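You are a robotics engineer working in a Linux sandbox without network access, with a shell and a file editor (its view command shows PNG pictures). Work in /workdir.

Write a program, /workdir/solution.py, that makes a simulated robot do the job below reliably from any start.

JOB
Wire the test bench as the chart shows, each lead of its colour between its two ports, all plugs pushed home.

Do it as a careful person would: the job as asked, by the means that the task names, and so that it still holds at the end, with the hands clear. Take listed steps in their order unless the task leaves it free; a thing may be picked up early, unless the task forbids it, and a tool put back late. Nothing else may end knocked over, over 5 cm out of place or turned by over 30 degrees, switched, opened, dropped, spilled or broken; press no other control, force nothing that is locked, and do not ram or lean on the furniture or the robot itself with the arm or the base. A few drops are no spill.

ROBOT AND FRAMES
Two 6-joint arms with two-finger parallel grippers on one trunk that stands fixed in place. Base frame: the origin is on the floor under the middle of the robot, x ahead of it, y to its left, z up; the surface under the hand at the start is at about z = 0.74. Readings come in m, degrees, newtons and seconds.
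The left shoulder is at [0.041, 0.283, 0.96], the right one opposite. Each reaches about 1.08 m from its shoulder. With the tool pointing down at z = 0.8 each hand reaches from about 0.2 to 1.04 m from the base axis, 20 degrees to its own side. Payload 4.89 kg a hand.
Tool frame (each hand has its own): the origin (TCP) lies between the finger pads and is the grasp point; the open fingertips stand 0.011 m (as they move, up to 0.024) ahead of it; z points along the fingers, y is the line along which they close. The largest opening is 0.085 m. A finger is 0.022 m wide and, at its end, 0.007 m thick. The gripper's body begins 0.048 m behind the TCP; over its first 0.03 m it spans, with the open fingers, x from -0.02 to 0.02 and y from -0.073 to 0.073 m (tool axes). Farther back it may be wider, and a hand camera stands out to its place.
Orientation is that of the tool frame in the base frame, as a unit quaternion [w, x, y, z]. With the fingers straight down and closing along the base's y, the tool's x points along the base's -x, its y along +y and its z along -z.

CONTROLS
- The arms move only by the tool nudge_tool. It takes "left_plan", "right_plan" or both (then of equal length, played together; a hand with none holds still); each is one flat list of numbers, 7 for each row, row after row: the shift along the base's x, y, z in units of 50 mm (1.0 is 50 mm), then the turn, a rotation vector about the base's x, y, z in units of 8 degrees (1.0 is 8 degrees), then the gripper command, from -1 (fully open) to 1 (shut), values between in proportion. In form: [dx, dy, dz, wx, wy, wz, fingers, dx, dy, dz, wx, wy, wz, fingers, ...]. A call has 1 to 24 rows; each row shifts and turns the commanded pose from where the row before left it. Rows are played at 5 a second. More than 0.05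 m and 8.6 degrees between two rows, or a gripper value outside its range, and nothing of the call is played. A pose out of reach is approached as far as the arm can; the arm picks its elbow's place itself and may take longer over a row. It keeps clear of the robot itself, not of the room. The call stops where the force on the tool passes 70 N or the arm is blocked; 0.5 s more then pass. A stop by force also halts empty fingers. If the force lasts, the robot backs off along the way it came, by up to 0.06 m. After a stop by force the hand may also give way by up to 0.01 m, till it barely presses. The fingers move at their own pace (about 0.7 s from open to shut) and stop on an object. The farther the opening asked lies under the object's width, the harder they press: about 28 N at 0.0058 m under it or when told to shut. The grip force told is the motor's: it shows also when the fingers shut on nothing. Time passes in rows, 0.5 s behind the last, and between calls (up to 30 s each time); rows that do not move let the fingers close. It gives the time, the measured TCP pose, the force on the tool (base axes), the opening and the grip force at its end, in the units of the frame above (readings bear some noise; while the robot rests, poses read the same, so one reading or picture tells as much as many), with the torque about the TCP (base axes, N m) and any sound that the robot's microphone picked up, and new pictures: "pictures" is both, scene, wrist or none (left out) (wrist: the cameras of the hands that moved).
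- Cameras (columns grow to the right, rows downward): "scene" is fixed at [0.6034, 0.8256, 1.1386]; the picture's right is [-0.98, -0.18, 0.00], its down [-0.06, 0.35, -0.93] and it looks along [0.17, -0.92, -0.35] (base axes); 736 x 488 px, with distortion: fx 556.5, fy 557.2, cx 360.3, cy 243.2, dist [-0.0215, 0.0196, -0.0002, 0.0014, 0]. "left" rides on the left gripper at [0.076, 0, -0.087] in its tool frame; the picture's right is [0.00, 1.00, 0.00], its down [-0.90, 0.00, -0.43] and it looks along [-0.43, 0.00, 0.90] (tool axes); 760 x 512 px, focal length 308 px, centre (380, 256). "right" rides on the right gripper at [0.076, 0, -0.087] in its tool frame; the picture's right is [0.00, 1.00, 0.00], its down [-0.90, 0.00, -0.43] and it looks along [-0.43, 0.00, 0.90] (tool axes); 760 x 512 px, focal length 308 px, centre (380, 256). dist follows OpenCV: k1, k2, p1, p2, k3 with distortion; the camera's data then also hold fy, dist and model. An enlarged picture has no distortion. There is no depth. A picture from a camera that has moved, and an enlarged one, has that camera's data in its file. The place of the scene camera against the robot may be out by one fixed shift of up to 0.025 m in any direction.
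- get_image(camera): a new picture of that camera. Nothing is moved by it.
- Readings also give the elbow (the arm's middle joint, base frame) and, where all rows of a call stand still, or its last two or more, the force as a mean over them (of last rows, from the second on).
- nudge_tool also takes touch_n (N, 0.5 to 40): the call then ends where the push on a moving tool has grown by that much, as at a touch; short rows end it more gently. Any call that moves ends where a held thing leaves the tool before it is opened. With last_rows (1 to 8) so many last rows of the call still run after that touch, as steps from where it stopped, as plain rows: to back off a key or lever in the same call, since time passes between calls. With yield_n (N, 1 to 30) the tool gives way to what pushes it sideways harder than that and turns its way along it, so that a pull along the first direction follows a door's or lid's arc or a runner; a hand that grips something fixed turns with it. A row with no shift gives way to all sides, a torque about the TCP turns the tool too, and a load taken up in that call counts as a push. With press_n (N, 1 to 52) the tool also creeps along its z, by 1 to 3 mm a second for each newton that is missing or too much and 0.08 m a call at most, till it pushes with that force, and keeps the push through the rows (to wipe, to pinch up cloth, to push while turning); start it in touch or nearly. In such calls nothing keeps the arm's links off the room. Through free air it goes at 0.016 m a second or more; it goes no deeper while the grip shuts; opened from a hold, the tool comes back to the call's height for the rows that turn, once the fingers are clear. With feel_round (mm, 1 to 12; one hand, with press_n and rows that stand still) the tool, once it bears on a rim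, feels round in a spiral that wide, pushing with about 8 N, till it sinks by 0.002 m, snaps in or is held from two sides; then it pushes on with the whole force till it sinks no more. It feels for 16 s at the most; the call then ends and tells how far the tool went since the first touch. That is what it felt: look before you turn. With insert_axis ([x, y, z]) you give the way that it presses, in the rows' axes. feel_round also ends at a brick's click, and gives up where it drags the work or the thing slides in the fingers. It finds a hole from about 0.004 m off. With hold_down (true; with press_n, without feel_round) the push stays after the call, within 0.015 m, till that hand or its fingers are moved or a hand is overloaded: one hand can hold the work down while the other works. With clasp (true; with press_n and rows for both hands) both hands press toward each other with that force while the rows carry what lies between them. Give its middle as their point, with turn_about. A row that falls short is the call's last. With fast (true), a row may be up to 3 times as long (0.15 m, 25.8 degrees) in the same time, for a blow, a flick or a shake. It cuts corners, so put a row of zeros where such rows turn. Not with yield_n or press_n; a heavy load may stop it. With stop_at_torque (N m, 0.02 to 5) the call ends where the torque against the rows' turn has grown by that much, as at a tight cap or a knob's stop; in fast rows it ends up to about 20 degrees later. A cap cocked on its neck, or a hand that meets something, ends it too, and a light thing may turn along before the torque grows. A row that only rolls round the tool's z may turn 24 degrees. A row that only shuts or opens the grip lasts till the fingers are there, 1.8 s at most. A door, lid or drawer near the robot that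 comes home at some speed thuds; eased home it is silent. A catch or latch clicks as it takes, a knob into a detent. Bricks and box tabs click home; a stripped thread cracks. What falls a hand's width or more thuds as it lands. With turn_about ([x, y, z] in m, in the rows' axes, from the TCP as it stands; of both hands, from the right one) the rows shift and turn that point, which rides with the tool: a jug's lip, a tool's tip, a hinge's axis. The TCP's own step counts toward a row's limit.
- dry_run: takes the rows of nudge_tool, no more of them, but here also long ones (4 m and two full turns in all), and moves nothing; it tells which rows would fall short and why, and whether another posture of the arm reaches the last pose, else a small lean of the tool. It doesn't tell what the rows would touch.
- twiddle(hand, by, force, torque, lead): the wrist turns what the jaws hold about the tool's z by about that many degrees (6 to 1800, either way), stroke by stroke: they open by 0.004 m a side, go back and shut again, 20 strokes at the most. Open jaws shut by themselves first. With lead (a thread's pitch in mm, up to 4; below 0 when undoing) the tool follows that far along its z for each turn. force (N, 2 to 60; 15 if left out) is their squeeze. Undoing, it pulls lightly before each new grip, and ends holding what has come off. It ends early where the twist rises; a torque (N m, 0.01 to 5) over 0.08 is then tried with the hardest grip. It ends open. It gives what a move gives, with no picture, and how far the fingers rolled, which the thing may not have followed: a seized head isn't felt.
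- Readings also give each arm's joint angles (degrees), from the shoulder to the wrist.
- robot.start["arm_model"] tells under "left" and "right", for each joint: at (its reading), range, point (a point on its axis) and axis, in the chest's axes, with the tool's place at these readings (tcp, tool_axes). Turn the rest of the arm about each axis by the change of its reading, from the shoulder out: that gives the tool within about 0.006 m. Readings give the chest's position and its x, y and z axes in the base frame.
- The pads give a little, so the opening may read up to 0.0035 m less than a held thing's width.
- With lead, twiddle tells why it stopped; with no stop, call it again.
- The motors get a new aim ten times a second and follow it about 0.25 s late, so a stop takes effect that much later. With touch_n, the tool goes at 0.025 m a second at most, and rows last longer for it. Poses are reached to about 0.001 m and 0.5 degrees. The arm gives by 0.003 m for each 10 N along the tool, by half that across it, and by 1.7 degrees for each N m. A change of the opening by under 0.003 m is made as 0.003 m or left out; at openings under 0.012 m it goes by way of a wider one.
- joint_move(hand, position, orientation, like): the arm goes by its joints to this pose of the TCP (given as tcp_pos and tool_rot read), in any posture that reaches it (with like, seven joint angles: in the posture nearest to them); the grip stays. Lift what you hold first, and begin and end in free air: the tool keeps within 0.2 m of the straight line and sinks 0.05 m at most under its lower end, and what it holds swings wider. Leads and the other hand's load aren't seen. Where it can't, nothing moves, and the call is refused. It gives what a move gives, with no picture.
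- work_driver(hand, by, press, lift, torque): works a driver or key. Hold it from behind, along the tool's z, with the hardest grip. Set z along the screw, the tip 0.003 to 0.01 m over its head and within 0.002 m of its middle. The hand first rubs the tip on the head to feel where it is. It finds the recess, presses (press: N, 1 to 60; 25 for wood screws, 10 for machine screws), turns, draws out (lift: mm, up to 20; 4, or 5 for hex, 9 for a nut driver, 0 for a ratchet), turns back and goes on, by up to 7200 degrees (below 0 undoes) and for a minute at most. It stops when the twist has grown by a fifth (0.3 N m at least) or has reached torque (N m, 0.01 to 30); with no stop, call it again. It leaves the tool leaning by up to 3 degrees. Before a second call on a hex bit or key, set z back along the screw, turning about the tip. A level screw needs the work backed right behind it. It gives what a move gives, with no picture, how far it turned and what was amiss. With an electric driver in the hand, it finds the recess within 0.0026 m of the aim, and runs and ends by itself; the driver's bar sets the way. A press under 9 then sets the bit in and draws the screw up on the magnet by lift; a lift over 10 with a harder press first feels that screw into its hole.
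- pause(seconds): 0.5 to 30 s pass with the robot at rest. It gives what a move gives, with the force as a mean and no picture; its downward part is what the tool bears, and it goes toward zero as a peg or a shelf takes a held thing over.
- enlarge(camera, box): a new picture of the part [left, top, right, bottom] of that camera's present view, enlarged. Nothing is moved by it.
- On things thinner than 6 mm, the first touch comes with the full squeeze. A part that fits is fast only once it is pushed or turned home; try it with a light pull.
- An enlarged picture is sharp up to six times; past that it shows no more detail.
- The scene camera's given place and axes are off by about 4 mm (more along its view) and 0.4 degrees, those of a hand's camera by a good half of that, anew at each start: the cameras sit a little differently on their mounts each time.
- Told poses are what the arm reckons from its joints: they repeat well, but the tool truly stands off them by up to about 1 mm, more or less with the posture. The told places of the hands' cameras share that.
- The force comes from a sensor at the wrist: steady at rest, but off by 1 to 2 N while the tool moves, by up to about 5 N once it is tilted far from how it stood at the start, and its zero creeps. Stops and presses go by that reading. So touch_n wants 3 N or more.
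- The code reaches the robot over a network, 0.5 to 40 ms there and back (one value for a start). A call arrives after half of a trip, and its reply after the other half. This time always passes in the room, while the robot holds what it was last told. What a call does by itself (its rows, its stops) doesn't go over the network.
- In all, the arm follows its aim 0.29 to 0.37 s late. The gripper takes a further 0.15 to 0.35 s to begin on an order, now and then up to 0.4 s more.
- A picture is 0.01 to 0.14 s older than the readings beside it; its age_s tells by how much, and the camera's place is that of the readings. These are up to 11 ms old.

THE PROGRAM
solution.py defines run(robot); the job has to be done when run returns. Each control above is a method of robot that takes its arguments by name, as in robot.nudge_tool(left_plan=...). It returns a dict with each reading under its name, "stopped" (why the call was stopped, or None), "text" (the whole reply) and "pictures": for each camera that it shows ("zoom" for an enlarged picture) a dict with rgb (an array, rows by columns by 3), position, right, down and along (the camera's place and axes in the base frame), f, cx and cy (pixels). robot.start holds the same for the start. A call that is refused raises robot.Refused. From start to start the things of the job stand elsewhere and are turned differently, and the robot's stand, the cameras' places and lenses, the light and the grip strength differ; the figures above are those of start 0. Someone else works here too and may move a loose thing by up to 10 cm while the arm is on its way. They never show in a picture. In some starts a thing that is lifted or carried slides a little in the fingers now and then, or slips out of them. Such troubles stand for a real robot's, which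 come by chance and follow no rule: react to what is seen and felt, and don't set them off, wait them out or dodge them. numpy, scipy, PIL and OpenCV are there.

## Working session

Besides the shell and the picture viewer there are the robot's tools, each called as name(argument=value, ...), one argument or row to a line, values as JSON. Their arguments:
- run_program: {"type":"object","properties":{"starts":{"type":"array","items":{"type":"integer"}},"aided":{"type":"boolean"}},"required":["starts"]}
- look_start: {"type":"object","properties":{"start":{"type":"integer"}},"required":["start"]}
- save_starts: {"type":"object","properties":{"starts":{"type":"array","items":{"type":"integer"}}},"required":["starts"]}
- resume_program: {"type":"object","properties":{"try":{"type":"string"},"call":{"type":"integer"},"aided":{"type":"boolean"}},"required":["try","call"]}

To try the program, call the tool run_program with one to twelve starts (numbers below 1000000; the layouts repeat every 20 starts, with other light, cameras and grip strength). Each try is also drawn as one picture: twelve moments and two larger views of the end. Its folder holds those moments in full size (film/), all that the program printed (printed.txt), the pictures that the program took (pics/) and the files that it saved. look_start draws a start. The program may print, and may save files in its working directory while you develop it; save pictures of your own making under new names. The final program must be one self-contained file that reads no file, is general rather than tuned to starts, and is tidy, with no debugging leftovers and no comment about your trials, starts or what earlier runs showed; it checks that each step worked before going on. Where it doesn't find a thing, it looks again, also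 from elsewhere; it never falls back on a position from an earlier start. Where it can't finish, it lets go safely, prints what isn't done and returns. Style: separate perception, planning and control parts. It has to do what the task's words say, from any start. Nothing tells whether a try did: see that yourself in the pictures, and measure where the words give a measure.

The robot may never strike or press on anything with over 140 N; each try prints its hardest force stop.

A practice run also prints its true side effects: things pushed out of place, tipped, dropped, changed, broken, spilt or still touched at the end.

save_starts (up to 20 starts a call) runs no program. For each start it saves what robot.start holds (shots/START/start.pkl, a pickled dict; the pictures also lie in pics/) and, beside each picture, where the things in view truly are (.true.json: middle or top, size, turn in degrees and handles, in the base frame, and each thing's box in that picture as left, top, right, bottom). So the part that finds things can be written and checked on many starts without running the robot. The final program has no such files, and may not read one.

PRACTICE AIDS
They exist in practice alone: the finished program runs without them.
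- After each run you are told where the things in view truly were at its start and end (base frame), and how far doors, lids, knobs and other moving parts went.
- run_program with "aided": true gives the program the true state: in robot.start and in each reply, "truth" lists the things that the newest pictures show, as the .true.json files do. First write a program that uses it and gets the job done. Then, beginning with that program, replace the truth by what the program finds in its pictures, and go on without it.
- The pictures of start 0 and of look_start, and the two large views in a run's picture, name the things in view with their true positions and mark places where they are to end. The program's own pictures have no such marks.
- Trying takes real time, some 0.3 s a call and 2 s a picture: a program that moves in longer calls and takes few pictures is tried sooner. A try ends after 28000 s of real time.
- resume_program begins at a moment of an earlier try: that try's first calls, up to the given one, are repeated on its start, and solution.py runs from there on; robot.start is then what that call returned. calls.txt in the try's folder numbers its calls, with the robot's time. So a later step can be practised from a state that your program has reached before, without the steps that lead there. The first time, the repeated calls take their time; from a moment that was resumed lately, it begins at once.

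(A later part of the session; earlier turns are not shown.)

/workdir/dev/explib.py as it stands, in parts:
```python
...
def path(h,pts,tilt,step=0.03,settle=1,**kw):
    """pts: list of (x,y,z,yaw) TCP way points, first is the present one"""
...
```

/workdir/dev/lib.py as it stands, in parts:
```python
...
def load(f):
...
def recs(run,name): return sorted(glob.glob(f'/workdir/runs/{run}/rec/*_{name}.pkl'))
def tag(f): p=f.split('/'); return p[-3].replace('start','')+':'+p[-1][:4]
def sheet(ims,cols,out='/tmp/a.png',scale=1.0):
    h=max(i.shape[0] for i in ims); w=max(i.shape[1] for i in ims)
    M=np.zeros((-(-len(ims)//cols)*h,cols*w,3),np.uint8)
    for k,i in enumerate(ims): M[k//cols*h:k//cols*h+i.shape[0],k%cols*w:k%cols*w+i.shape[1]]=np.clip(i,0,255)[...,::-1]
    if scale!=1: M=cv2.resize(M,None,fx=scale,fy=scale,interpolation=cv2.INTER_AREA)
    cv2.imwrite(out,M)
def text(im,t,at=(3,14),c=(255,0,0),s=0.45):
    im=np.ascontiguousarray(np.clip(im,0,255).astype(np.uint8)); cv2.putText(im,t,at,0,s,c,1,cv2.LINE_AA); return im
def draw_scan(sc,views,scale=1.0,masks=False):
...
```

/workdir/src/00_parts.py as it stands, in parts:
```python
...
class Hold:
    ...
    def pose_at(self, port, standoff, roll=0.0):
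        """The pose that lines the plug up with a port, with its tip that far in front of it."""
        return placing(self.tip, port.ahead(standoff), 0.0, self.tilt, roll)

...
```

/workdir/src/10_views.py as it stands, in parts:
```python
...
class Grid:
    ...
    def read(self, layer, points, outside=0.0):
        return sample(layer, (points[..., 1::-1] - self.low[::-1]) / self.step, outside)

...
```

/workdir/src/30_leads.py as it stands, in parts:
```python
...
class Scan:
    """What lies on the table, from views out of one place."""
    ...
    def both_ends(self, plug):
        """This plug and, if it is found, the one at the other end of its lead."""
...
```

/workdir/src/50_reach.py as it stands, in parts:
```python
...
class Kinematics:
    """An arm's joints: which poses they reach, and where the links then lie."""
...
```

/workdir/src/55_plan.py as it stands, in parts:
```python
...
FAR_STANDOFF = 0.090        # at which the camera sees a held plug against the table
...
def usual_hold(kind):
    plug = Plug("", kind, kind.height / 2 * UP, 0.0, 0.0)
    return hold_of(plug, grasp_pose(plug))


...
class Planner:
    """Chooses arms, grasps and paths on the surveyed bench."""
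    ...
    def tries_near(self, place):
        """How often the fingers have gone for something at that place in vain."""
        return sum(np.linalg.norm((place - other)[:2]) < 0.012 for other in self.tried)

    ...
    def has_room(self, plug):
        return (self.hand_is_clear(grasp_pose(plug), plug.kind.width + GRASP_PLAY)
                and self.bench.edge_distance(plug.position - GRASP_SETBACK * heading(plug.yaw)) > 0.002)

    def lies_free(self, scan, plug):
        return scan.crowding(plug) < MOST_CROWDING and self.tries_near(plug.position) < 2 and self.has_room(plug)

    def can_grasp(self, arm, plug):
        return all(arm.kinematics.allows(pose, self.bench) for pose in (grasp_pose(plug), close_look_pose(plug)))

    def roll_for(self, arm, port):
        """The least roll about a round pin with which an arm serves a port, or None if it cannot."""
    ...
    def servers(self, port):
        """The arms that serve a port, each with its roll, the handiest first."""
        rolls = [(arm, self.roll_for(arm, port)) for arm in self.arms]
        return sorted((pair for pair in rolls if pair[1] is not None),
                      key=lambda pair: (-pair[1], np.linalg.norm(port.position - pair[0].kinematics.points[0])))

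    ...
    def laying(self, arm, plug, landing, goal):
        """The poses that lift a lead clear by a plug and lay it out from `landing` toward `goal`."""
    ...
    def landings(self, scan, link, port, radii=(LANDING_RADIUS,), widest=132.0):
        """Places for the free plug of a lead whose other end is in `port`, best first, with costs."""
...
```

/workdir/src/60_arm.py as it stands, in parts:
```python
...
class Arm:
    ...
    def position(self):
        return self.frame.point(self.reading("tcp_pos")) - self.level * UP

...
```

View /workdir/runs/011_start0/film.png

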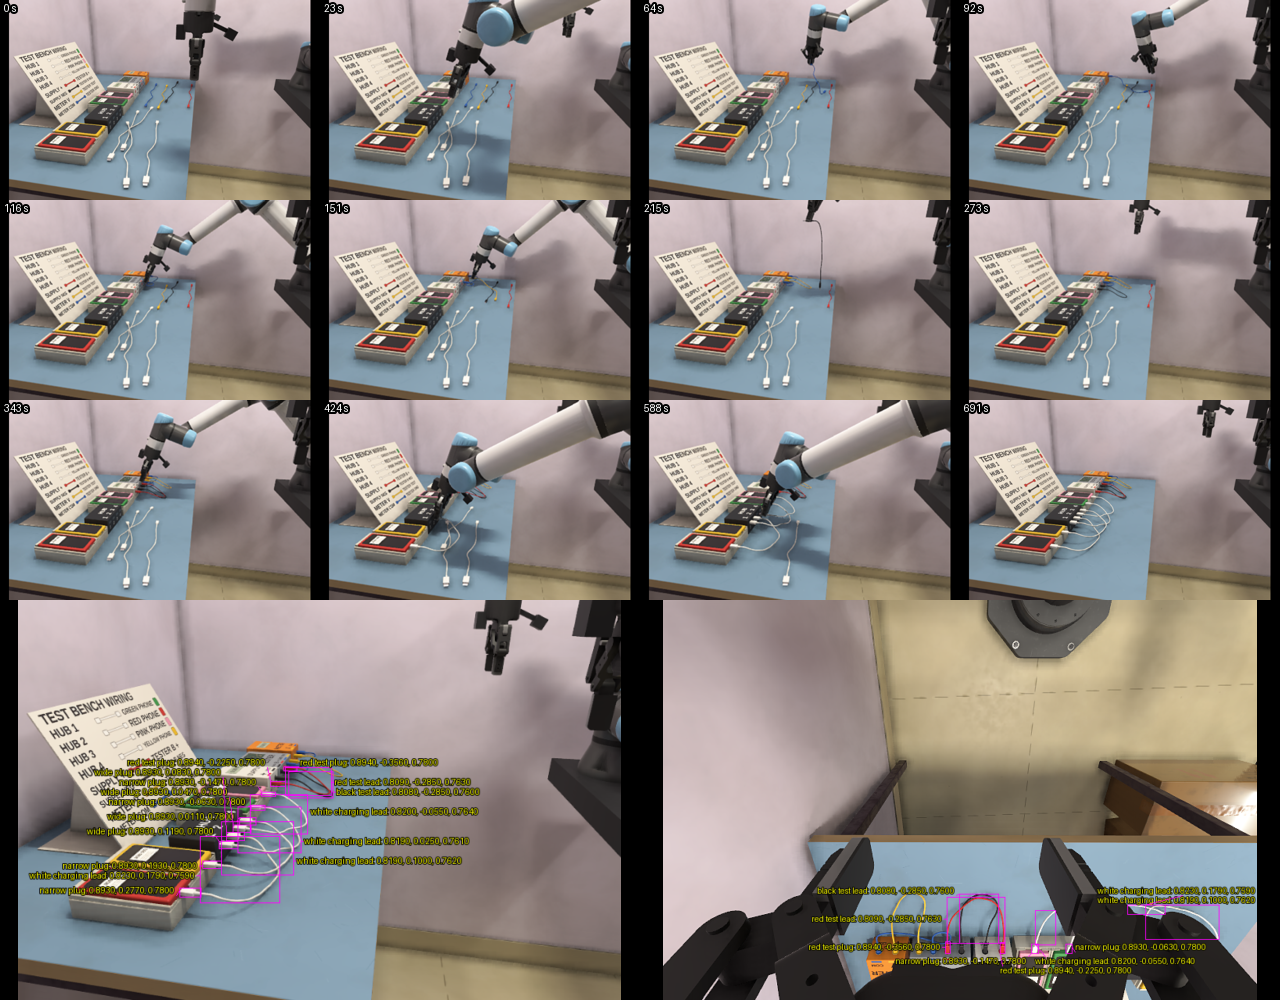

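```bash
cd /workdir; for s in 0 8 16; do echo == $s; grep -E 'PUSH|SETBACK|>> (shift|rake|press|push_again|recheck|make)|<< empty|Traceback' runs/011_start$s/log.txt | cut -c1-170; done
```

```text
== 0
   77 PUSH right test True from [-4.8 -0.4 -0.1] to [14.8  0.  -0.5] port [ 0.9083 -0.5177  0.04  ] tilt 20 prot 2.7
  115 PUSH right test True from [-4.7 -0.1 -0.8] to [13.  -0.2 -0.3] port [ 0.9086 -0.3863  0.04  ] tilt 21 prot 4.0
  164 PUSH right test True from [-5.3 -0.3  0.6] to [13.8  0.6  0.7] port [ 0.9091 -0.4777  0.04  ] tilt 22 prot 4.4
  202 PUSH right test True from [-4.8 -0.7  0.3] to [13.9 -0.  -0.2] port [ 0.9086 -0.4204  0.04  ] tilt 19 prot 3.2
  247 PUSH right test True from [-4.2 -0.2  0.1] to [13.4  0.3 -0.3] port [ 0.9083 -0.3185  0.04  ] tilt 21 prot 3.1
  281 PUSH right test True from [-4.5  0.6  0.5] to [13.7  0.2 -0.6] port [ 0.9081 -0.2613  0.04  ] tilt 21 prot 2.8
  325 PUSH right test True from [-5.  -0.1  0.1] to [14.8  0.5 -1. ] port [ 0.9083 -0.3523  0.04  ] tilt 20 prot 2.9
  360 PUSH right test True from [-4.6  1.1 -0. ] to [14.   0.2 -0.3] port [ 0.9076 -0.2212  0.04  ] tilt 20 prot 3.1
  414 PUSH left narrow True from [-5.   0.3 -0.2] to [ 7.4  0.3 -0.3] port [0.9045 0.2807 0.04  ] tilt 20 prot 0.7
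  451 PUSH left wide True from [-5.2 -0.6  0.3] to [ 9.9  0.  -0.3] port [0.9052 0.0867 0.04  ] tilt 22 prot 2.7
  498 PUSH left wide True from [-4.6 -0.2  0.3] to [ 9.4 -0.2 -0.4] port [0.9055 0.1228 0.04  ] tilt 23 prot 2.7
  535 PUSH right narrow False from [-5.3  0.3  0.1] to [ 6.2  0.2 -1. ] port [ 0.9065 -0.0592  0.04  ] tilt 19 prot 0.3
  535 >> push_again narrow
  542 PUSH right narrow True from [-5.3  0.3  0.1] to [ 6.1 -0.3  0.2] port [ 0.9065 -0.0592  0.04  ] tilt 19 prot 0.3
  586 PUSH right narrow False from [-4.7 -0.6  0.5] to [ 6.8  0.5 -1. ] port [ 0.9067 -0.1431  0.04  ] tilt 19 prot 0.9
  587 >> push_again narrow
  593 PUSH right narrow True from [-4.7 -0.6  0.5] to [ 6.7 -0.1  0.3] port [ 0.9067 -0.1431  0.04  ] tilt 19 prot 0.9
  632 PUSH left wide True from [-4.8 -0.7 -0.6] to [ 8.6 -0.4 -0.7] port [0.9059 0.0507 0.04  ] tilt 21 prot 1.8
  679 PUSH left narrow True from [-4.6  0.6 -0.3] to [ 8.1 -0.1 -0.7] port [0.9046 0.1967 0.04  ] tilt 20 prot 1.1
  717 PUSH left wide True from [-5.3 -0.2  0.3] to [ 9.7 -0.2 -0.6] port [0.9057 0.0147 0.04  ] tilt 23 prot 2.7
  719 >> recheck 0
  740 << empty_among []
== 8
   41 >> rake right yellow test (0.863,-0.405,-89) from [ 0.8762 -0.4054  0.0263] to [ 0.8383 -0.4054  0.0263]
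   88 PUSH right test True from [-5.1  0.4 -0.2] to [14.9 -0.  -0.5] port [ 0.9012 -0.5275  0.04  ] tilt 21 prot 3.4
  121 PUSH right test True from [-4.8  0.3  0.4] to [14.   0.1 -0.4] port [ 0.9026 -0.3962  0.04  ] tilt 22 prot 3.4
  163 PUSH right test True from [-5.3  0.1 -0.7] to [14.4  0.4 -0.7] port [ 0.9037 -0.3285  0.04  ] tilt 21 prot 2.9
  198 PUSH right test False from [-4.7  0.3  0.1] to [ 1.2  0.7 -1.1] port [ 0.9035 -0.2717  0.04  ] tilt 13 prot 3.6
  220 PUSH right test True from [-5.   0.1 -0.4] to [12.4  0.   0.4] port [ 0.9053 -0.2713  0.0393] tilt 21 prot 3.4
  260 PUSH right test True from [-4.9 -0.6 -0.1] to [15.6  0.3 -1.1] port [ 0.9025 -0.3627  0.04  ] tilt 21 prot 3.5
  296 PUSH right test True from [-5.  -0.5  0.3] to [13.9 -0.1 -0.6] port [ 0.904  -0.2312  0.04  ] tilt 21 prot 4.1
  344 PUSH right test True from [-4.8 -0.5  0.2] to [14.7 -0.  -0.1] port [ 0.9016 -0.4876  0.04  ] tilt 21 prot 3.5
  379 PUSH right test True from [-5.5  0.3  0.9] to [15.1  0.2 -0.4] port [ 0.902  -0.4303  0.04  ] tilt 23 prot 4.7
  429 PUSH left wide True from [-5.2  0.1  1. ] to [10.1 -0.7 -0.1] port [0.9047 0.1125 0.04  ] tilt 22 prot 2.4
  467 PUSH right narrow True from [-4.3  0.2 -0.1] to [ 7.7  0.4 -0.5] port [ 0.9049 -0.0694  0.04  ] tilt 19 prot 1.2
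  523 PUSH left wide True from [-5.1 -0.4  0.6] to [ 9.9 -0.1 -0.3] port [0.9042 0.0043 0.04  ] tilt 22 prot 2.2
  557 PUSH left narrow True from [-4.5 -0.2 -0.2] to [ 8.4 -0.5 -0.5] port [0.9051 0.1867 0.04  ] tilt 21 prot 1.9
  604 PUSH right narrow True from [-4.7 -0.2  0.3] to [ 6.9  0.3 -0.9] port [ 0.9043 -0.1534  0.04  ] tilt 19 prot 0.5
  643 PUSH left wide True from [-5.2 -0.3  0.5] to [10.1 -0.2 -0.2] port [0.9041 0.0405 0.04  ] tilt 22 prot 2.1
  690 PUSH left narrow True from [-5.3 -0.5  0.1] to [ 8.8 -0.6 -0.9] port [0.9056 0.2705 0.04  ] tilt 21 prot 1.6
  727 PUSH left wide True from [-4.2  0.2  0.6] to [ 9.7 -0.6  0. ] port [0.9046 0.0764 0.04  ] tilt 22 prot 2.5
  729 >> recheck 0
  749 << empty_among []
== 16
   41 >> rake left yellow test (0.853,-0.285,96) from [ 0.8664 -0.2853  0.0263] to [ 0.8363 -0.2853  0.0263]
   92 PUSH left test True from [-4.8 -0.1  0.1] to [14.6  0.1 -0.2] port [ 0.9025 -0.5722  0.04  ] tilt 22 prot 3.9
  127 PUSH left test True from [-5.2 -0.1  0.4] to [15.6  0.1 -0.5] port [ 0.9029 -0.4411  0.04  ] tilt 21 prot 4.0
  178 PUSH left test True from [-4.8 -0.5  0.2] to [15.9  0.6 -1.1] port [ 0.9024 -0.5323  0.04  ] tilt 21 prot 3.6
  216 PUSH left test True from [-5.1 -0.6  0.1] to [15.8 -0.2 -0.3] port [ 0.9024 -0.4748  0.04  ] tilt 21 prot 3.6
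  260 PUSH left test True from [-4.7 -0.2  0.7] to [14.9  0.  -0.7] port [ 0.9027 -0.3729  0.04  ] tilt 22 prot 3.6
  296 PUSH left test True from [-4.8  0.1 -0.1] to [15.3 -0.3 -0.9] port [ 0.9031 -0.316   0.04  ] tilt 22 prot 3.9
  339 PUSH left test True from [-4.6 -0.  -0.1] to [15.2  0.1 -0.3] port [ 0.9022 -0.4072  0.04  ] tilt 22 prot 3.7
  373 PUSH left test True from [-5.  -1.   0.1] to [16.  -0.  -0.5] port [ 0.9027 -0.2761  0.04  ] tilt 21 prot 3.1
  427 PUSH left narrow True from [-5.2  0.3 -0.3] to [6.9 0.3 0.2] port [0.9047 0.2253 0.04  ] tilt 21 prot 1.3
  462 PUSH left wide True from [-4.8  0.1  0.1] to [10.  -0.1 -0.4] port [0.9039 0.0316 0.04  ] tilt 23 prot 3.1
  510 PUSH left wide True from [-4.4 -0.3  0.1] to [10.5 -0.2 -0.8] port [0.9044 0.0675 0.04  ] tilt 22 prot 3.2
  547 PUSH left narrow True from [-4.7  0.2 -0.5] to [ 8.   0.1 -0.2] port [ 0.9034 -0.1142  0.04  ] tilt 21 prot 2.3
  593 PUSH left narrow True from [-5.7  0.1 -0.8] to [ 8.3 -0.2 -0.7] port [0.9039 0.1415 0.04  ] tilt 23 prot 2.5
  630 PUSH left wide True from [-4.9 -0.5 -1. ] to [ 9.6 -0.1 -0.7] port [ 0.9039 -0.0402  0.04  ] tilt 22 prot 3.3
  674 PUSH left wide True from [-5.   0.3  0.1] to [10.1 -0.4 -0.7] port [ 0.904  -0.0042  0.04  ] tilt 22 prot 3.1
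  711 PUSH left narrow True from [-5.  -0.1  0. ] to [ 8.9 -0.2 -0.6] port [ 0.9021 -0.1977  0.04  ] tilt 21 prot 1.5
  713 >> recheck 0
  731 << empty_among []
```

```bash
cd /workdir; grep -E 'PUSH|SETBACK|>> |<< empty|Traceback|heard: .*pop' runs/011_start14/log.txt | grep -v make_safe | cut -c1-150 | sed -n 17,90p
```

```text
  360 PUSH right test True from [-5.6 -0.  -0.7] to [13.8 -0.1 -0.1] port [ 0.9049 -0.1759  0.04  ] tilt 22 prot 4.3
  370 >> rake left white wide (0.861,0.334,90) from [0.8712 0.2982 0.0263] to [0.8286 0.2982 0.0263]
  394 >> plug_in left white wide (0.827,0.389,71) -> hub port 4 roll 0 landing [0.7008 0.2951 0.    ]
  434 PUSH left wide True from [-5.1  0.7  0. ] to [ 9.4  0.  -0.8] port [0.9055 0.06   0.04  ] tilt 21 prot 2.0
  440 >> plug_in left white narrow (0.668,0.273,117) -> the yellow phone roll 0 landing None
  471 PUSH left narrow True from [-4.9 -0.3 -1.1] to [ 8.4 -0.5 -1.1] port [0.9054 0.2421 0.04  ] tilt 22 prot 1.5
  481 >> rake left white narrow (0.842,-0.065,-91) from [ 0.8559 -0.065   0.0263] to [ 0.8403 -0.065   0.0263]
  498 >> plug_in left white wide (0.826,0.337,99) -> hub port 1 roll 0 landing [ 0.7222 -0.0801  0.    ]
  537 PUSH left wide True from [-5.1  0.1 -0.3] to [10.2 -0.  -0.9] port [0.9055 0.1683 0.04  ] tilt 21 prot 2.0
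  543 >> plug_in right white narrow (0.697,-0.031,-84) -> the green phone roll 0 landing None
  573 PUSH right narrow True from [-4.7  0.6 -0. ] to [ 7.8  0.9 -0.6] port [ 0.905 -0.014  0.04 ] tilt 22 prot 2.0
  580 >> plug_in left white wide (0.774,0.393,69) -> hub port 3 roll 0 landing [ 0.7008 -0.1383  0.    ]
  619 PUSH left wide True from [-4.7  0.1 -0.4] to [ 9.4 -0.5 -0.6] port [0.9055 0.0961 0.04  ] tilt 21 prot 1.9
  626 >> plug_in right white narrow (0.705,-0.100,-82) -> the pink phone roll 0 landing None
  657 PUSH right narrow True from [-4.6 -0.3  0.6] to [ 7.9  0.2 -0.2] port [ 0.9049 -0.0981  0.04  ] tilt 20 prot 1.4
  665 >> shift left white cable (0.836,0.009,268) -> [ 0.7234 -0.0682  0.    ]
  705 >> shift right white cable (0.808,-0.061,125) -> [ 0.7265 -0.0139  0.    ]
  742 >> shift right white wide (0.849,-0.122,-9) -> [ 0.676  -0.2452  0.    ]
  746 !! SETBACK the lead no longer lies where it was seen
  751 >> shift right white narrow (0.849,-0.123,-10) -> [ 0.6737 -0.2431  0.    ]
  755 !! SETBACK the lead no longer lies where it was seen
  762 >> shift right white cable (0.813,-0.119,354) -> [ 0.6735 -0.2424  0.    ]
  766 !! SETBACK the lead no longer lies where it was seen
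  773 >> shift right white cable (0.813,-0.118,355) -> [ 0.6709 -0.2392  0.    ]
  777 !! SETBACK the lead no longer lies where it was seen
  783 >> shift right white cable (0.798,-0.115,340) -> [ 0.6709 -0.239   0.    ]
  787 !! SETBACK the lead no longer lies where it was seen
  794 >> shift right white cable (0.799,-0.114,338) -> [ 0.6739 -0.2419  0.    ]
  798 !! SETBACK the lead no longer lies where it was seen
  803 >> shift right white cable (0.786,-0.107,319) -> [ 0.6799 -0.2516  0.    ]
  806 !! SETBACK the lead no longer lies where it was seen
  813 >> shift right white cable (0.786,-0.108,317) -> [ 0.6735 -0.2424  0.    ]
  817 !! SETBACK the lead no longer lies where it was seen
  822 >> shift left white cable (0.776,-0.096,300) -> [ 0.6772 -0.2481  0.    ]
  829 !! SETBACK the lead no longer lies where it was seen
  835 >> shift left white cable (0.771,-0.082,295) -> [ 0.6732 -0.2371  0.    ]
  843 !! SETBACK the fingers came down on something
  848 >> plug_in left white narrow (0.789,-0.094,-16) -> the red phone roll 0 landing [0.7242 0.0779 0.    ]
  854 !! SETBACK the fingers came down on something
  859 >> shift left white cable (0.755,-0.085,348) -> [ 0.6823 -0.1991  0.    ]
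  875    mv l t874 16 [ 0.6723 -0.1637  0.0886] -75.0 3.8 -0.3 F [ 1.3  1.4 -1.4] gap 0.0021   heard: pop
  883 >> recheck 1
  883 >> empty_among 
  905 << empty_among ['hub port 3']
  909 !! SETBACK no lead was found that can be taken
  914 !! SETBACK no lead was found that can be taken
  920 !! SETBACK no lead was found that can be taken
  925 !! SETBACK no lead was found that can be taken
  930 !! SETBACK no lead was found that can be taken
  936 !! SETBACK no lead was found that can be taken
  941 !! SETBACK no lead was found that can be taken
  946 !! SETBACK no lead was found that can be taken
  951 !! SETBACK no lead was found that can be taken
  956 !! SETBACK no lead was found that can be taken
  962 !! SETBACK no lead was found that can be taken
  967 !! SETBACK no lead was found that can be taken
  972 !! SETBACK no lead was found that can be taken
  972 >> recheck 0
  972 >> empty_among 
  987 << empty_among []
  992 !! SETBACK no lead was found that can be taken
  997 !! SETBACK no lead was found that can be taken
 1002 !! SETBACK no lead was found that can be taken
 1007 !! SETBACK no lead was found that can be taken
 1012 !! SETBACK no lead was found that can be taken
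 1017 !! SETBACK no lead was found that can be taken
 1022 !! SETBACK no lead was found that can be taken
 1027 !! SETBACK no lead was found that can be taken
 1031 !! SETBACK no lead was found that can be taken
 1036 !! SETBACK no lead was found that can be taken
 1041 !! SETBACK no lead was found that can be taken
 1045 !! SETBACK no lead was found that can be taken
 1050 !! SETBACK no lead was found that can be taken
 1050 >> recheck 0
```

```bash
cd /workdir; cat > dev/scans.py <<'E'
"""python3 dev/scans.py run first count [cols scale]"""
exec(open('/workdir/dev/lib.py').read())
run,first,count=sys.argv[1],int(sys.argv[2]),int(sys.argv[3]); cols=int(sys.argv[4]) if len(sys.argv)>4 else 2; sc_=float(sys.argv[5]) if len(sys.argv)>5 else 0.55
ims=[]
for f in [f for f in recs(run,'scan') if int(os.path.basename(f)[:4])>=first][:count]:
    a=load(f); sc=Scan(*a); ims.append(text(draw_scan(sc,a[0],sc_),tag(f)))
sheet(ims,cols)
E
grep -E 'REC.* scan ' runs/011_start14/log.txt | cut -c1-22 | tr '\n' ' '
```

```text
   41 REC 8 scan redT(    46 REC 12 scan yelT    88 REC 20 scan redT    92 REC 24 scan yelT   124 REC 32 scan redT   128 REC 36 scan blaT   168 REC 44 scan redT   172 REC 48 scan blaT   205 REC 56 scan redT   209 REC 60 scan bluT   251 REC 68 scan redT   255 REC 72 scan bluT   288 REC 80 scan redT   292 REC 84 scan redT   330 REC 92 scan redT   333 REC 96 scan redT   365 REC 104 scan whi   390 REC 108 scan whi   399 REC 112 scan whi   439 REC 120 scan whi   444 REC 124 scan whi   477 REC 132 scan whi   494 REC 136 scan whi   503 REC 140 scan whi   542 REC 148 scan whi   548 REC 152 scan whi   578 REC 160 scan whi   586 REC 164 scan whi   625 REC 172 scan whi   631 REC 176 scan whi   663 REC 184 scan whi   671 REC 188 scan    705 REC 190 scan whi   711 REC 194 scan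    740 REC 196 scan red   746 REC 200 scan red   751 REC 202 scan red   755 REC 206 scan red   759 REC 208 scan red   766 REC 212 scan whi   771 REC 214 scan red   777 REC 218 scan whi   781 REC 220 scan red   787 REC 224 scan whi   792 REC 226 scan red   798 REC 230 scan whi   803 REC 232 scan red   806 REC 236 scan    811 REC 238 scan red   817 REC 242 scan    822 REC 244 scan red   829 REC 248 scan    833 REC 250 scan red   839 REC 254 scan    848 REC 256 scan red   851 REC 260 scan red   858 REC 262 scan red   862 REC 266 scan whi   909 REC 298 scan red   913 REC 302 scan red   919 REC 306 scan red   924 REC 310 scan red   929 REC 314 scan red   935 REC 318 scan red   940 REC 322 scan red   945 REC 326 scan red   951 REC 330 scan red   956 REC 334 scan red   961 REC 338 scan red   967 REC 342 scan red   971 REC 346 scan red   991 REC 376 scan red   996 REC 380 scan red  1001 REC 384 scan red  1006 REC 388 scan red  1011 REC 392 scan red  1017 REC 396 scan red  1022 REC 400 scan red  1027 REC 404 scan red  1031 REC 408 scan red  1035 REC 412 scan red  1040 REC 416 scan red  1045 REC 420 scan red  1049 REC 424 scan red  1067 REC 454 scan red  1071 REC 458 scan red  1075 REC 462 scan red  1079 REC 466 scan red  1084 REC 470 scan red  1088 REC 474 scan red  1092 REC 478 scan red  1096 REC 482 scan red  1100 REC 486 scan red  1104 REC 490 scan red  1108 REC 494 scan red  1112 REC 498 scan red  1118 REC 502 scan red 
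```

```bash
cd /workdir; python3 dev/scans.py 011_start14 104 14 2 0.55; python3 -c "
import cv2;print(cv2.imread('/tmp/a.png').shape)"
```

```text
(2093, 1652, 3)
```

View /tmp/a.png

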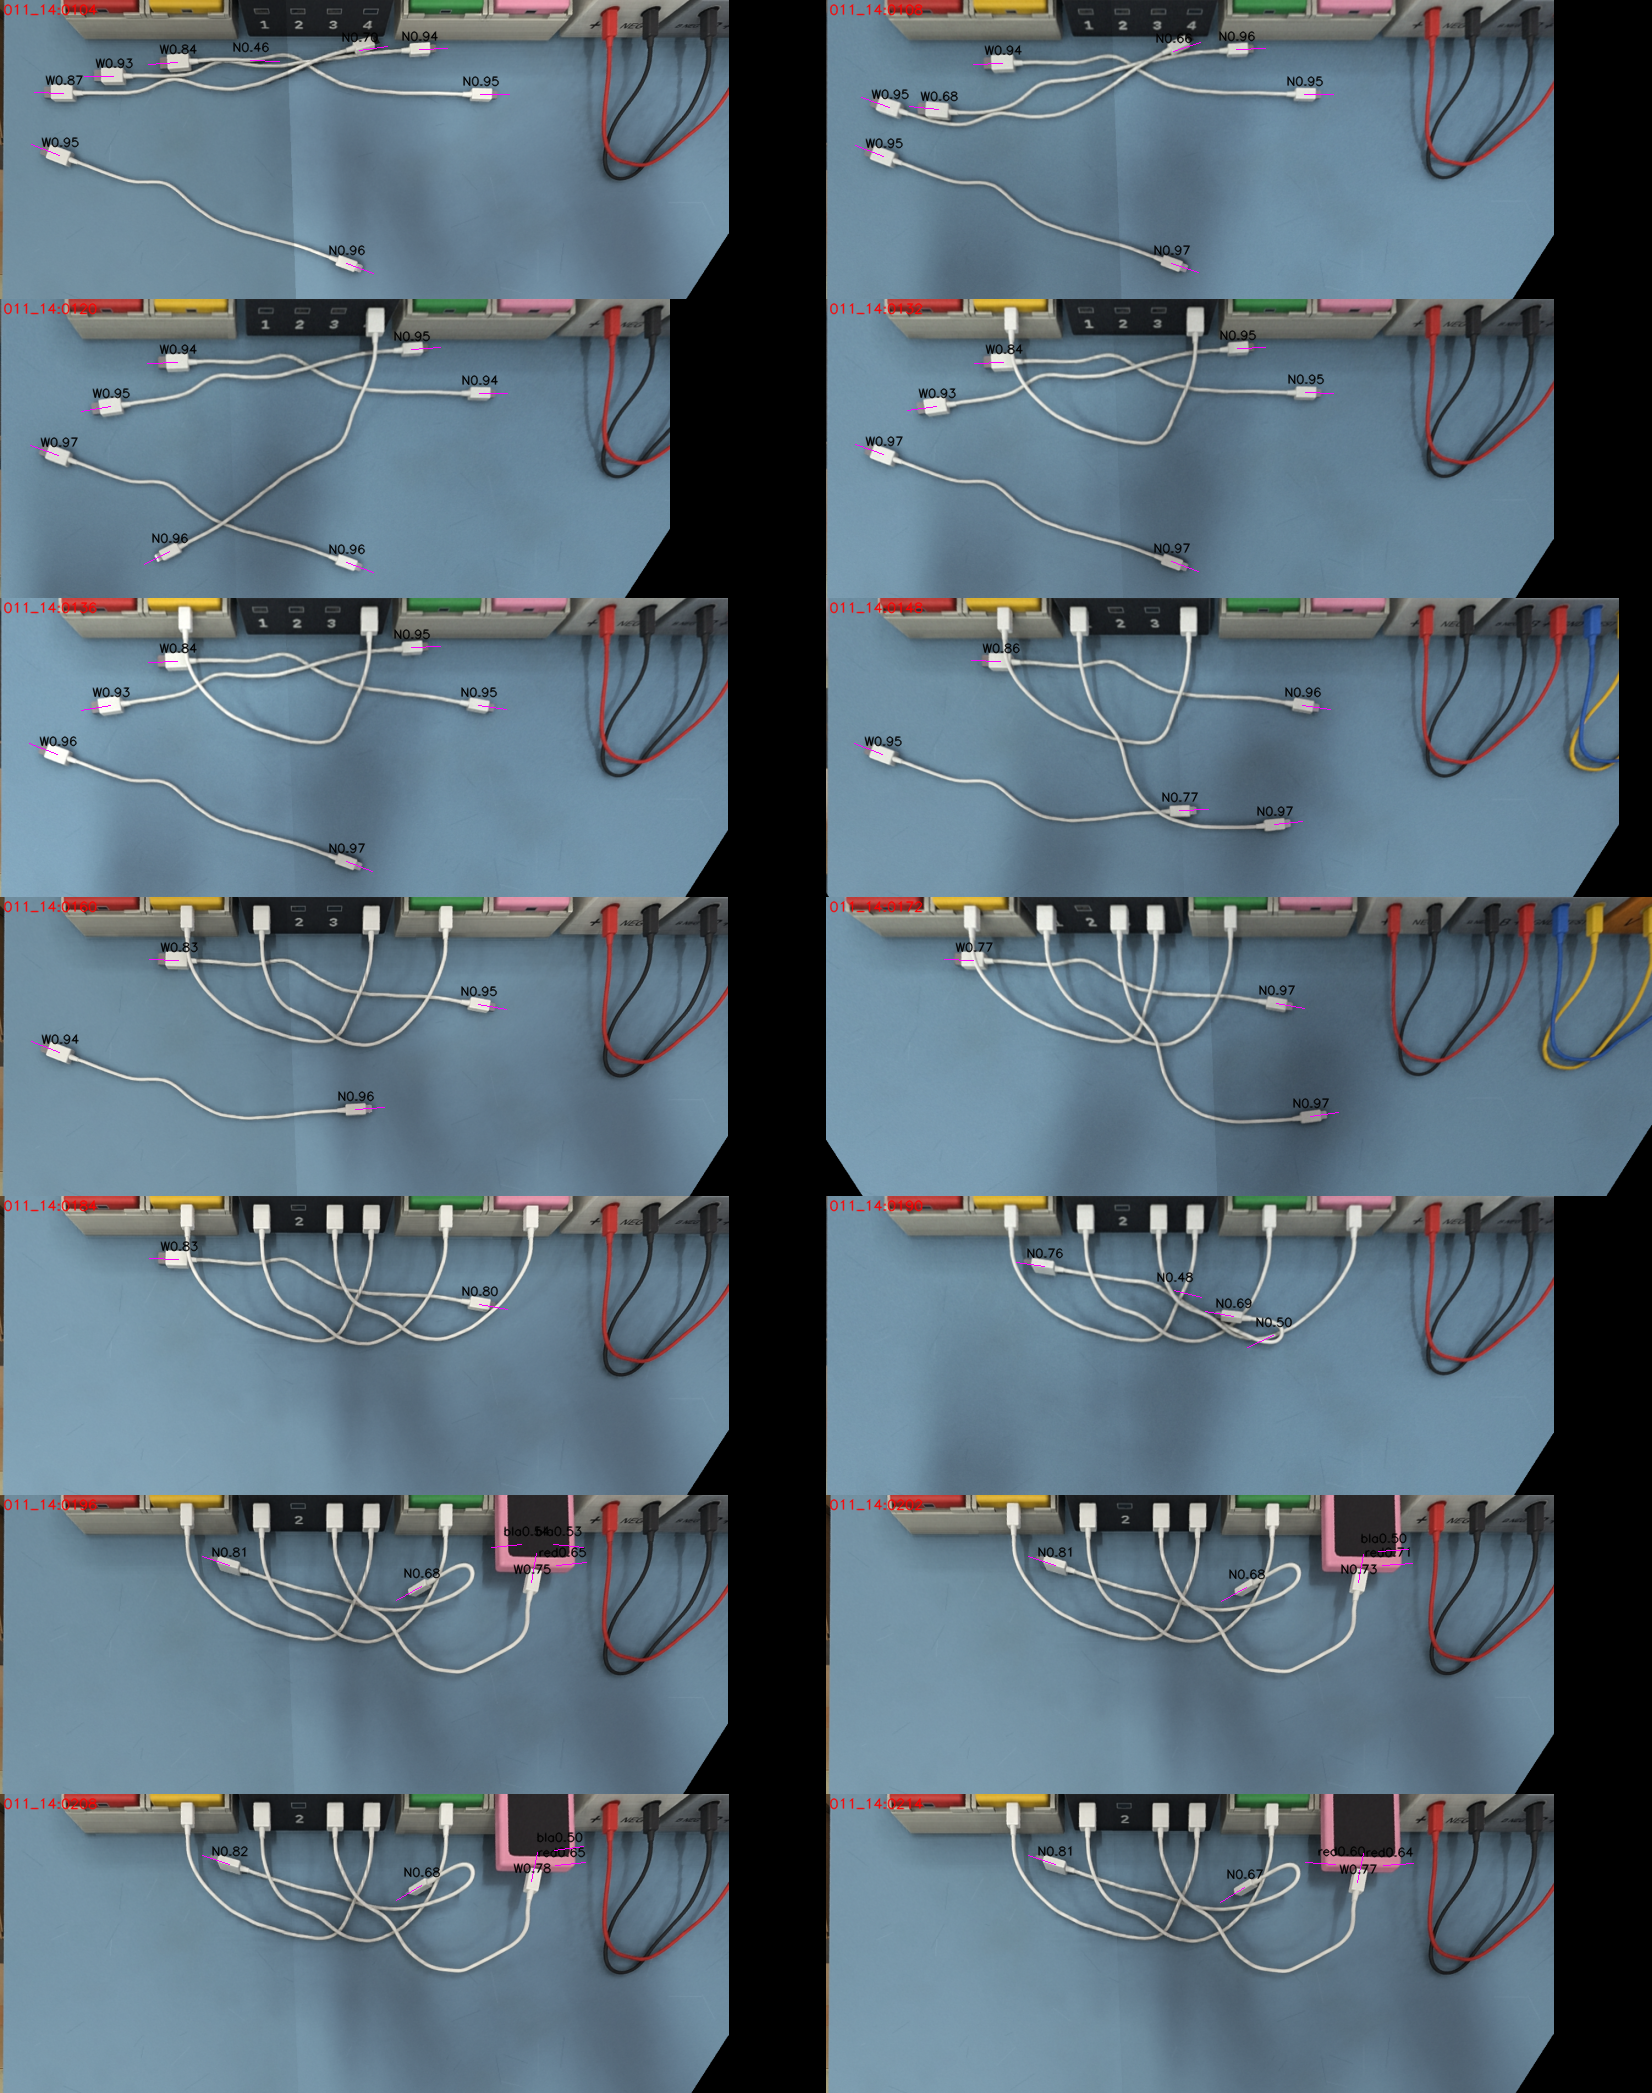

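```bash
cd /workdir; cat >> dev/lib.py <<'E'
import types
def state(run,n):
    """planner, links, scan, views at scan record n"""
    f=[f for f in recs(run,'scan') if int(os.path.basename(f)[:4])==n][0]; a=load(f); sc=Scan(*a)
    g=[g for g in recs(run,'state') if int(os.path.basename(g)[:4])>n][0]; links,tried=load(g)
    frame=load(recs(run,'survey')[0])[2]; s=int(run.split('start')[1])%20
    d=pickle.load(open(f'/workdir/shots/{s}/start.pkl','rb'))
    b=a[1]; b.ports=sorted((p for l in links for p in l.ports),key=lambda p:-p.position[1])
    P=Planner(b,[types.SimpleNamespace(side=c,kinematics=Kinematics(d,c,frame)) for c in ('left','right')]); P.tried=tried
    return P,links,sc,a[0]
def pl(p): return '%s %s (%.3f,%.3f,%.0f)' % (p.colour, p.kind.name, *p.position[:2], p.yaw)
E
cat > /tmp/t.py <<'E'
exec(open('/workdir/dev/lib.py').read())
for n in (136,160):
    P,links,sc,_=state('011_start14',n)
    if n==136:
        for a in P.arms: print(a.side,[P.roll_for(a,p) for p in P.bench.ports])
    fresh=[l for l in links if len(l.open_ports)==2]
    for p in sc.plugs:
        print(n,pl(p),len(sc.both_ends(p)),P.lies_free(sc,p),P.has_room(p),P.tries_near(p.position),[P.can_grasp(a,p) for a in P.arms])
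        for l in fresh:
            for port in l.ports:
                if port.kind is p.kind and P.lies_free(sc,p):
                    print('    ',port.name,[(a.side,bool(P.laying(a,p,ld.position,usual_hold(port.kind).pose_at(port,FAR_STANDOFF)))) for _,ld in P.landings(sc,l,port)[:2] for a,_ in P.servers(port)])
E
python3 /tmp/t.py
```

```text
left [0.0, 0.0, 0.0, 0.0, 0.0, 0.0, 0.0, 0.0, -20.0, -34.0, None, None, None, None, None, None]
right [None, None, None, None, 0.0, 0.0, 0.0, 0.0, 0.0, 0.0, 0.0, 0.0, 0.0, 0.0, -12.0, -20.0]
136 white narrow (0.656,0.080,-110) 2 True True 0 [True, True]
     the green phone [('right', False), ('left', True), ('right', False), ('left', True)]
     the red phone [('left', True), ('left', True)]
     the pink phone [('right', False), ('left', True), ('right', False), ('left', True)]
136 white wide (0.774,0.395,70) 2 True True 0 [True, False]
     hub port 1 [('left', True), ('left', False)]
     hub port 2 [('left', True), ('left', True)]
     hub port 3 [('left', False), ('right', False), ('left', True), ('right', False)]
136 white narrow (0.889,0.008,-87) 2 False False 0 [True, False]
136 white narrow (0.827,-0.064,-99) 2 False False 0 [True, True]
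136 white wide (0.826,0.337,99) 2 True True 0 [True, False]
     hub port 1 [('left', True), ('left', False)]
     hub port 2 [('left', True), ('left', True)]
     hub port 3 [('left', False), ('right', False), ('left', True), ('right', False)]
136 white wide (0.875,0.264,93) 2 False False 0 [True, False]
160 white narrow (0.712,0.069,-86) 2 True True 0 [True, True]
     the red phone [('left', True), ('left', True)]
     the pink phone [('right', False), ('left', True), ('right', False), ('left', True)]
160 white narrow (0.826,-0.065,-100) 2 False False 0 [True, True]
160 white wide (0.774,0.393,69) 2 True True 0 [True, False]
     hub port 2 [('left', True), ('left', True)]
     hub port 3 [('left', False), ('right', False), ('left', True), ('right', False)]
160 white wide (0.875,0.263,89) 2 False False 0 [True, False]
```

```bash
cd /workdir; cp -r src /tmp/src_011; grep -h TRACE runs/011_start{0,8,16}/log.txt | awk -F'[][]' '{print $2}' | awk 'NF>1' | tr '\n' ';' | cut -c1-1500; echo; grep -n "CABLE\b\|stretch\|PIVOT\|\.filled\|is_enclosed" src/*.py | cut -c1-110 | grep -v "55_plan\|70_job"; sed -n '/^def chart_links/,$p' src/20_survey.py
```

```text
30. 30. 30.  2.;30.  30.   1.4 14.4;30.  30.   1.7 30. ; 1.5 20.  30.  30. ;14.2  1.4 30.  30. ;30.  30.  19.1  1.3;30.   1.8 30.  30. ; 1.9 30.  30.  30. ;30.  30.   4.4 30. ;30.  30.   2.1;30.   1.8 30. ; 2. 30. 30.;30.  30.   1.7;30.  2. 30.; 2.3 30.  30. ; 4.1  4.9 30. ; 2. 30.;30.   1.6; 2.1 30.  30. ;30.   1.6 30. ;30. 30.; 3.8 30. ;30.   1.7 15.9 30. ;30.  12.4  1.9 30. ;30.  30.   1.6 30. ; 1.5 30.  30.  30. ; 1.9 12.8 30.  30. ;30.  30.  30.   1.4;15.7  1.9 30.  30. ;30.  30.  30.   1.4;30.   5.1  8.6 21.3;30.   1.6 15.1;30.  30.   1.4;30.  12.4  2. ; 1.5 12.5 30. ;15.2  1.7 30. ; 1.3 30.  30. ;30. 30.  5.;13.2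  2.2; 2.  16.2;13.7  2. ; 2.5 16.3; 4.7 30. ;30.  30.   1.7 30. ;30.   1.7 30.  30. ;30.  30.  30.   1.9;30.  30.  30.   1.8; 2. 30. 30. 30.;30.   1.9 30.  30. ; 1.7 30.  30.  30. ;30.  30.   1.8 30. ; 6.8 30.  30.  30. ;30.   1.7 30. ;30.  30.   1.6; 1.9 30.  30. ;30. 30.  2.; 1.7 30.  30. ;30.   1.9 30. ;30.  30.   5.4; 1.7 30. ;30.   1.8; 1.5 30. ;30.   1.9;30.   5.9;

src/00_parts.py:40:CABLE = PlugType("cable", 0.022, 0.0035, 0.0035, 0.0, 0.0, 0.0)     # a stretch that is tak
src/00_parts.py:72:PIVOT_SETBACK = 0.005       # of the middle of the pads' hold behind a plug's middle
src/00_parts.py:198:        return [port for port in self.ports if not port.filled]
src/30_leads.py:148:    def stretches(self, colour, start, yaw, length):
src/30_leads.py:149:        """The stretches of a cable from a point on, as far as it shows, each with its dis
src/30_leads.py:157:                found.append((Plug(colour, CABLE, middle, yaw_of(after - before), 1.0), al
src/30_leads.py:160:    def stretch_at(self, near):
src/30_leads.py:161:        """The stretch of cable that lies about where this one was seen, or None."""
src/30_leads.py:163:        return next((stretch for stretch, along in self.stretches(near.colour, start, near
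src/30_leads.py:164:                     if along > 0.019 and stretch.matches(near, 0.008, 25.0)), None)
src/40_held.py:42:        pivot = -(hold.kind.length / 2 + PIVOT_SETBACK) * FORWARD
def chart_links(ports, phone_colours):
    """The chart's lines: the hub's ports count from the left, and test sockets pair by colour."""
    hub, phones, sockets = ([port for port in ports if port.kind is kind] for kind in (WIDE, NARROW, TEST))
    links = []
    for number, (port, phone, colour) in enumerate(
            zip(hub, name_by_colour(phones, phone_colours, PHONE_RGB), phone_colours), start=1):
        port.name, phone.name = f"hub port {number}", f"the {colour} phone"
        links.append(Link("white", (port, phone)))
    sockets = name_by_colour(sockets, TEST_COLOURS * 2, LEAD_RGB)
    for number, colour in enumerate(TEST_COLOURS):
        pair = sorted(sockets[number::len(TEST_COLOURS)], key=lambda port: -port.position[1])
        pair[0].name, pair[1].name = f"the left {colour} socket", f"the right {colour} socket"
        links.append(Link(colour, tuple(pair)))
    return links
```

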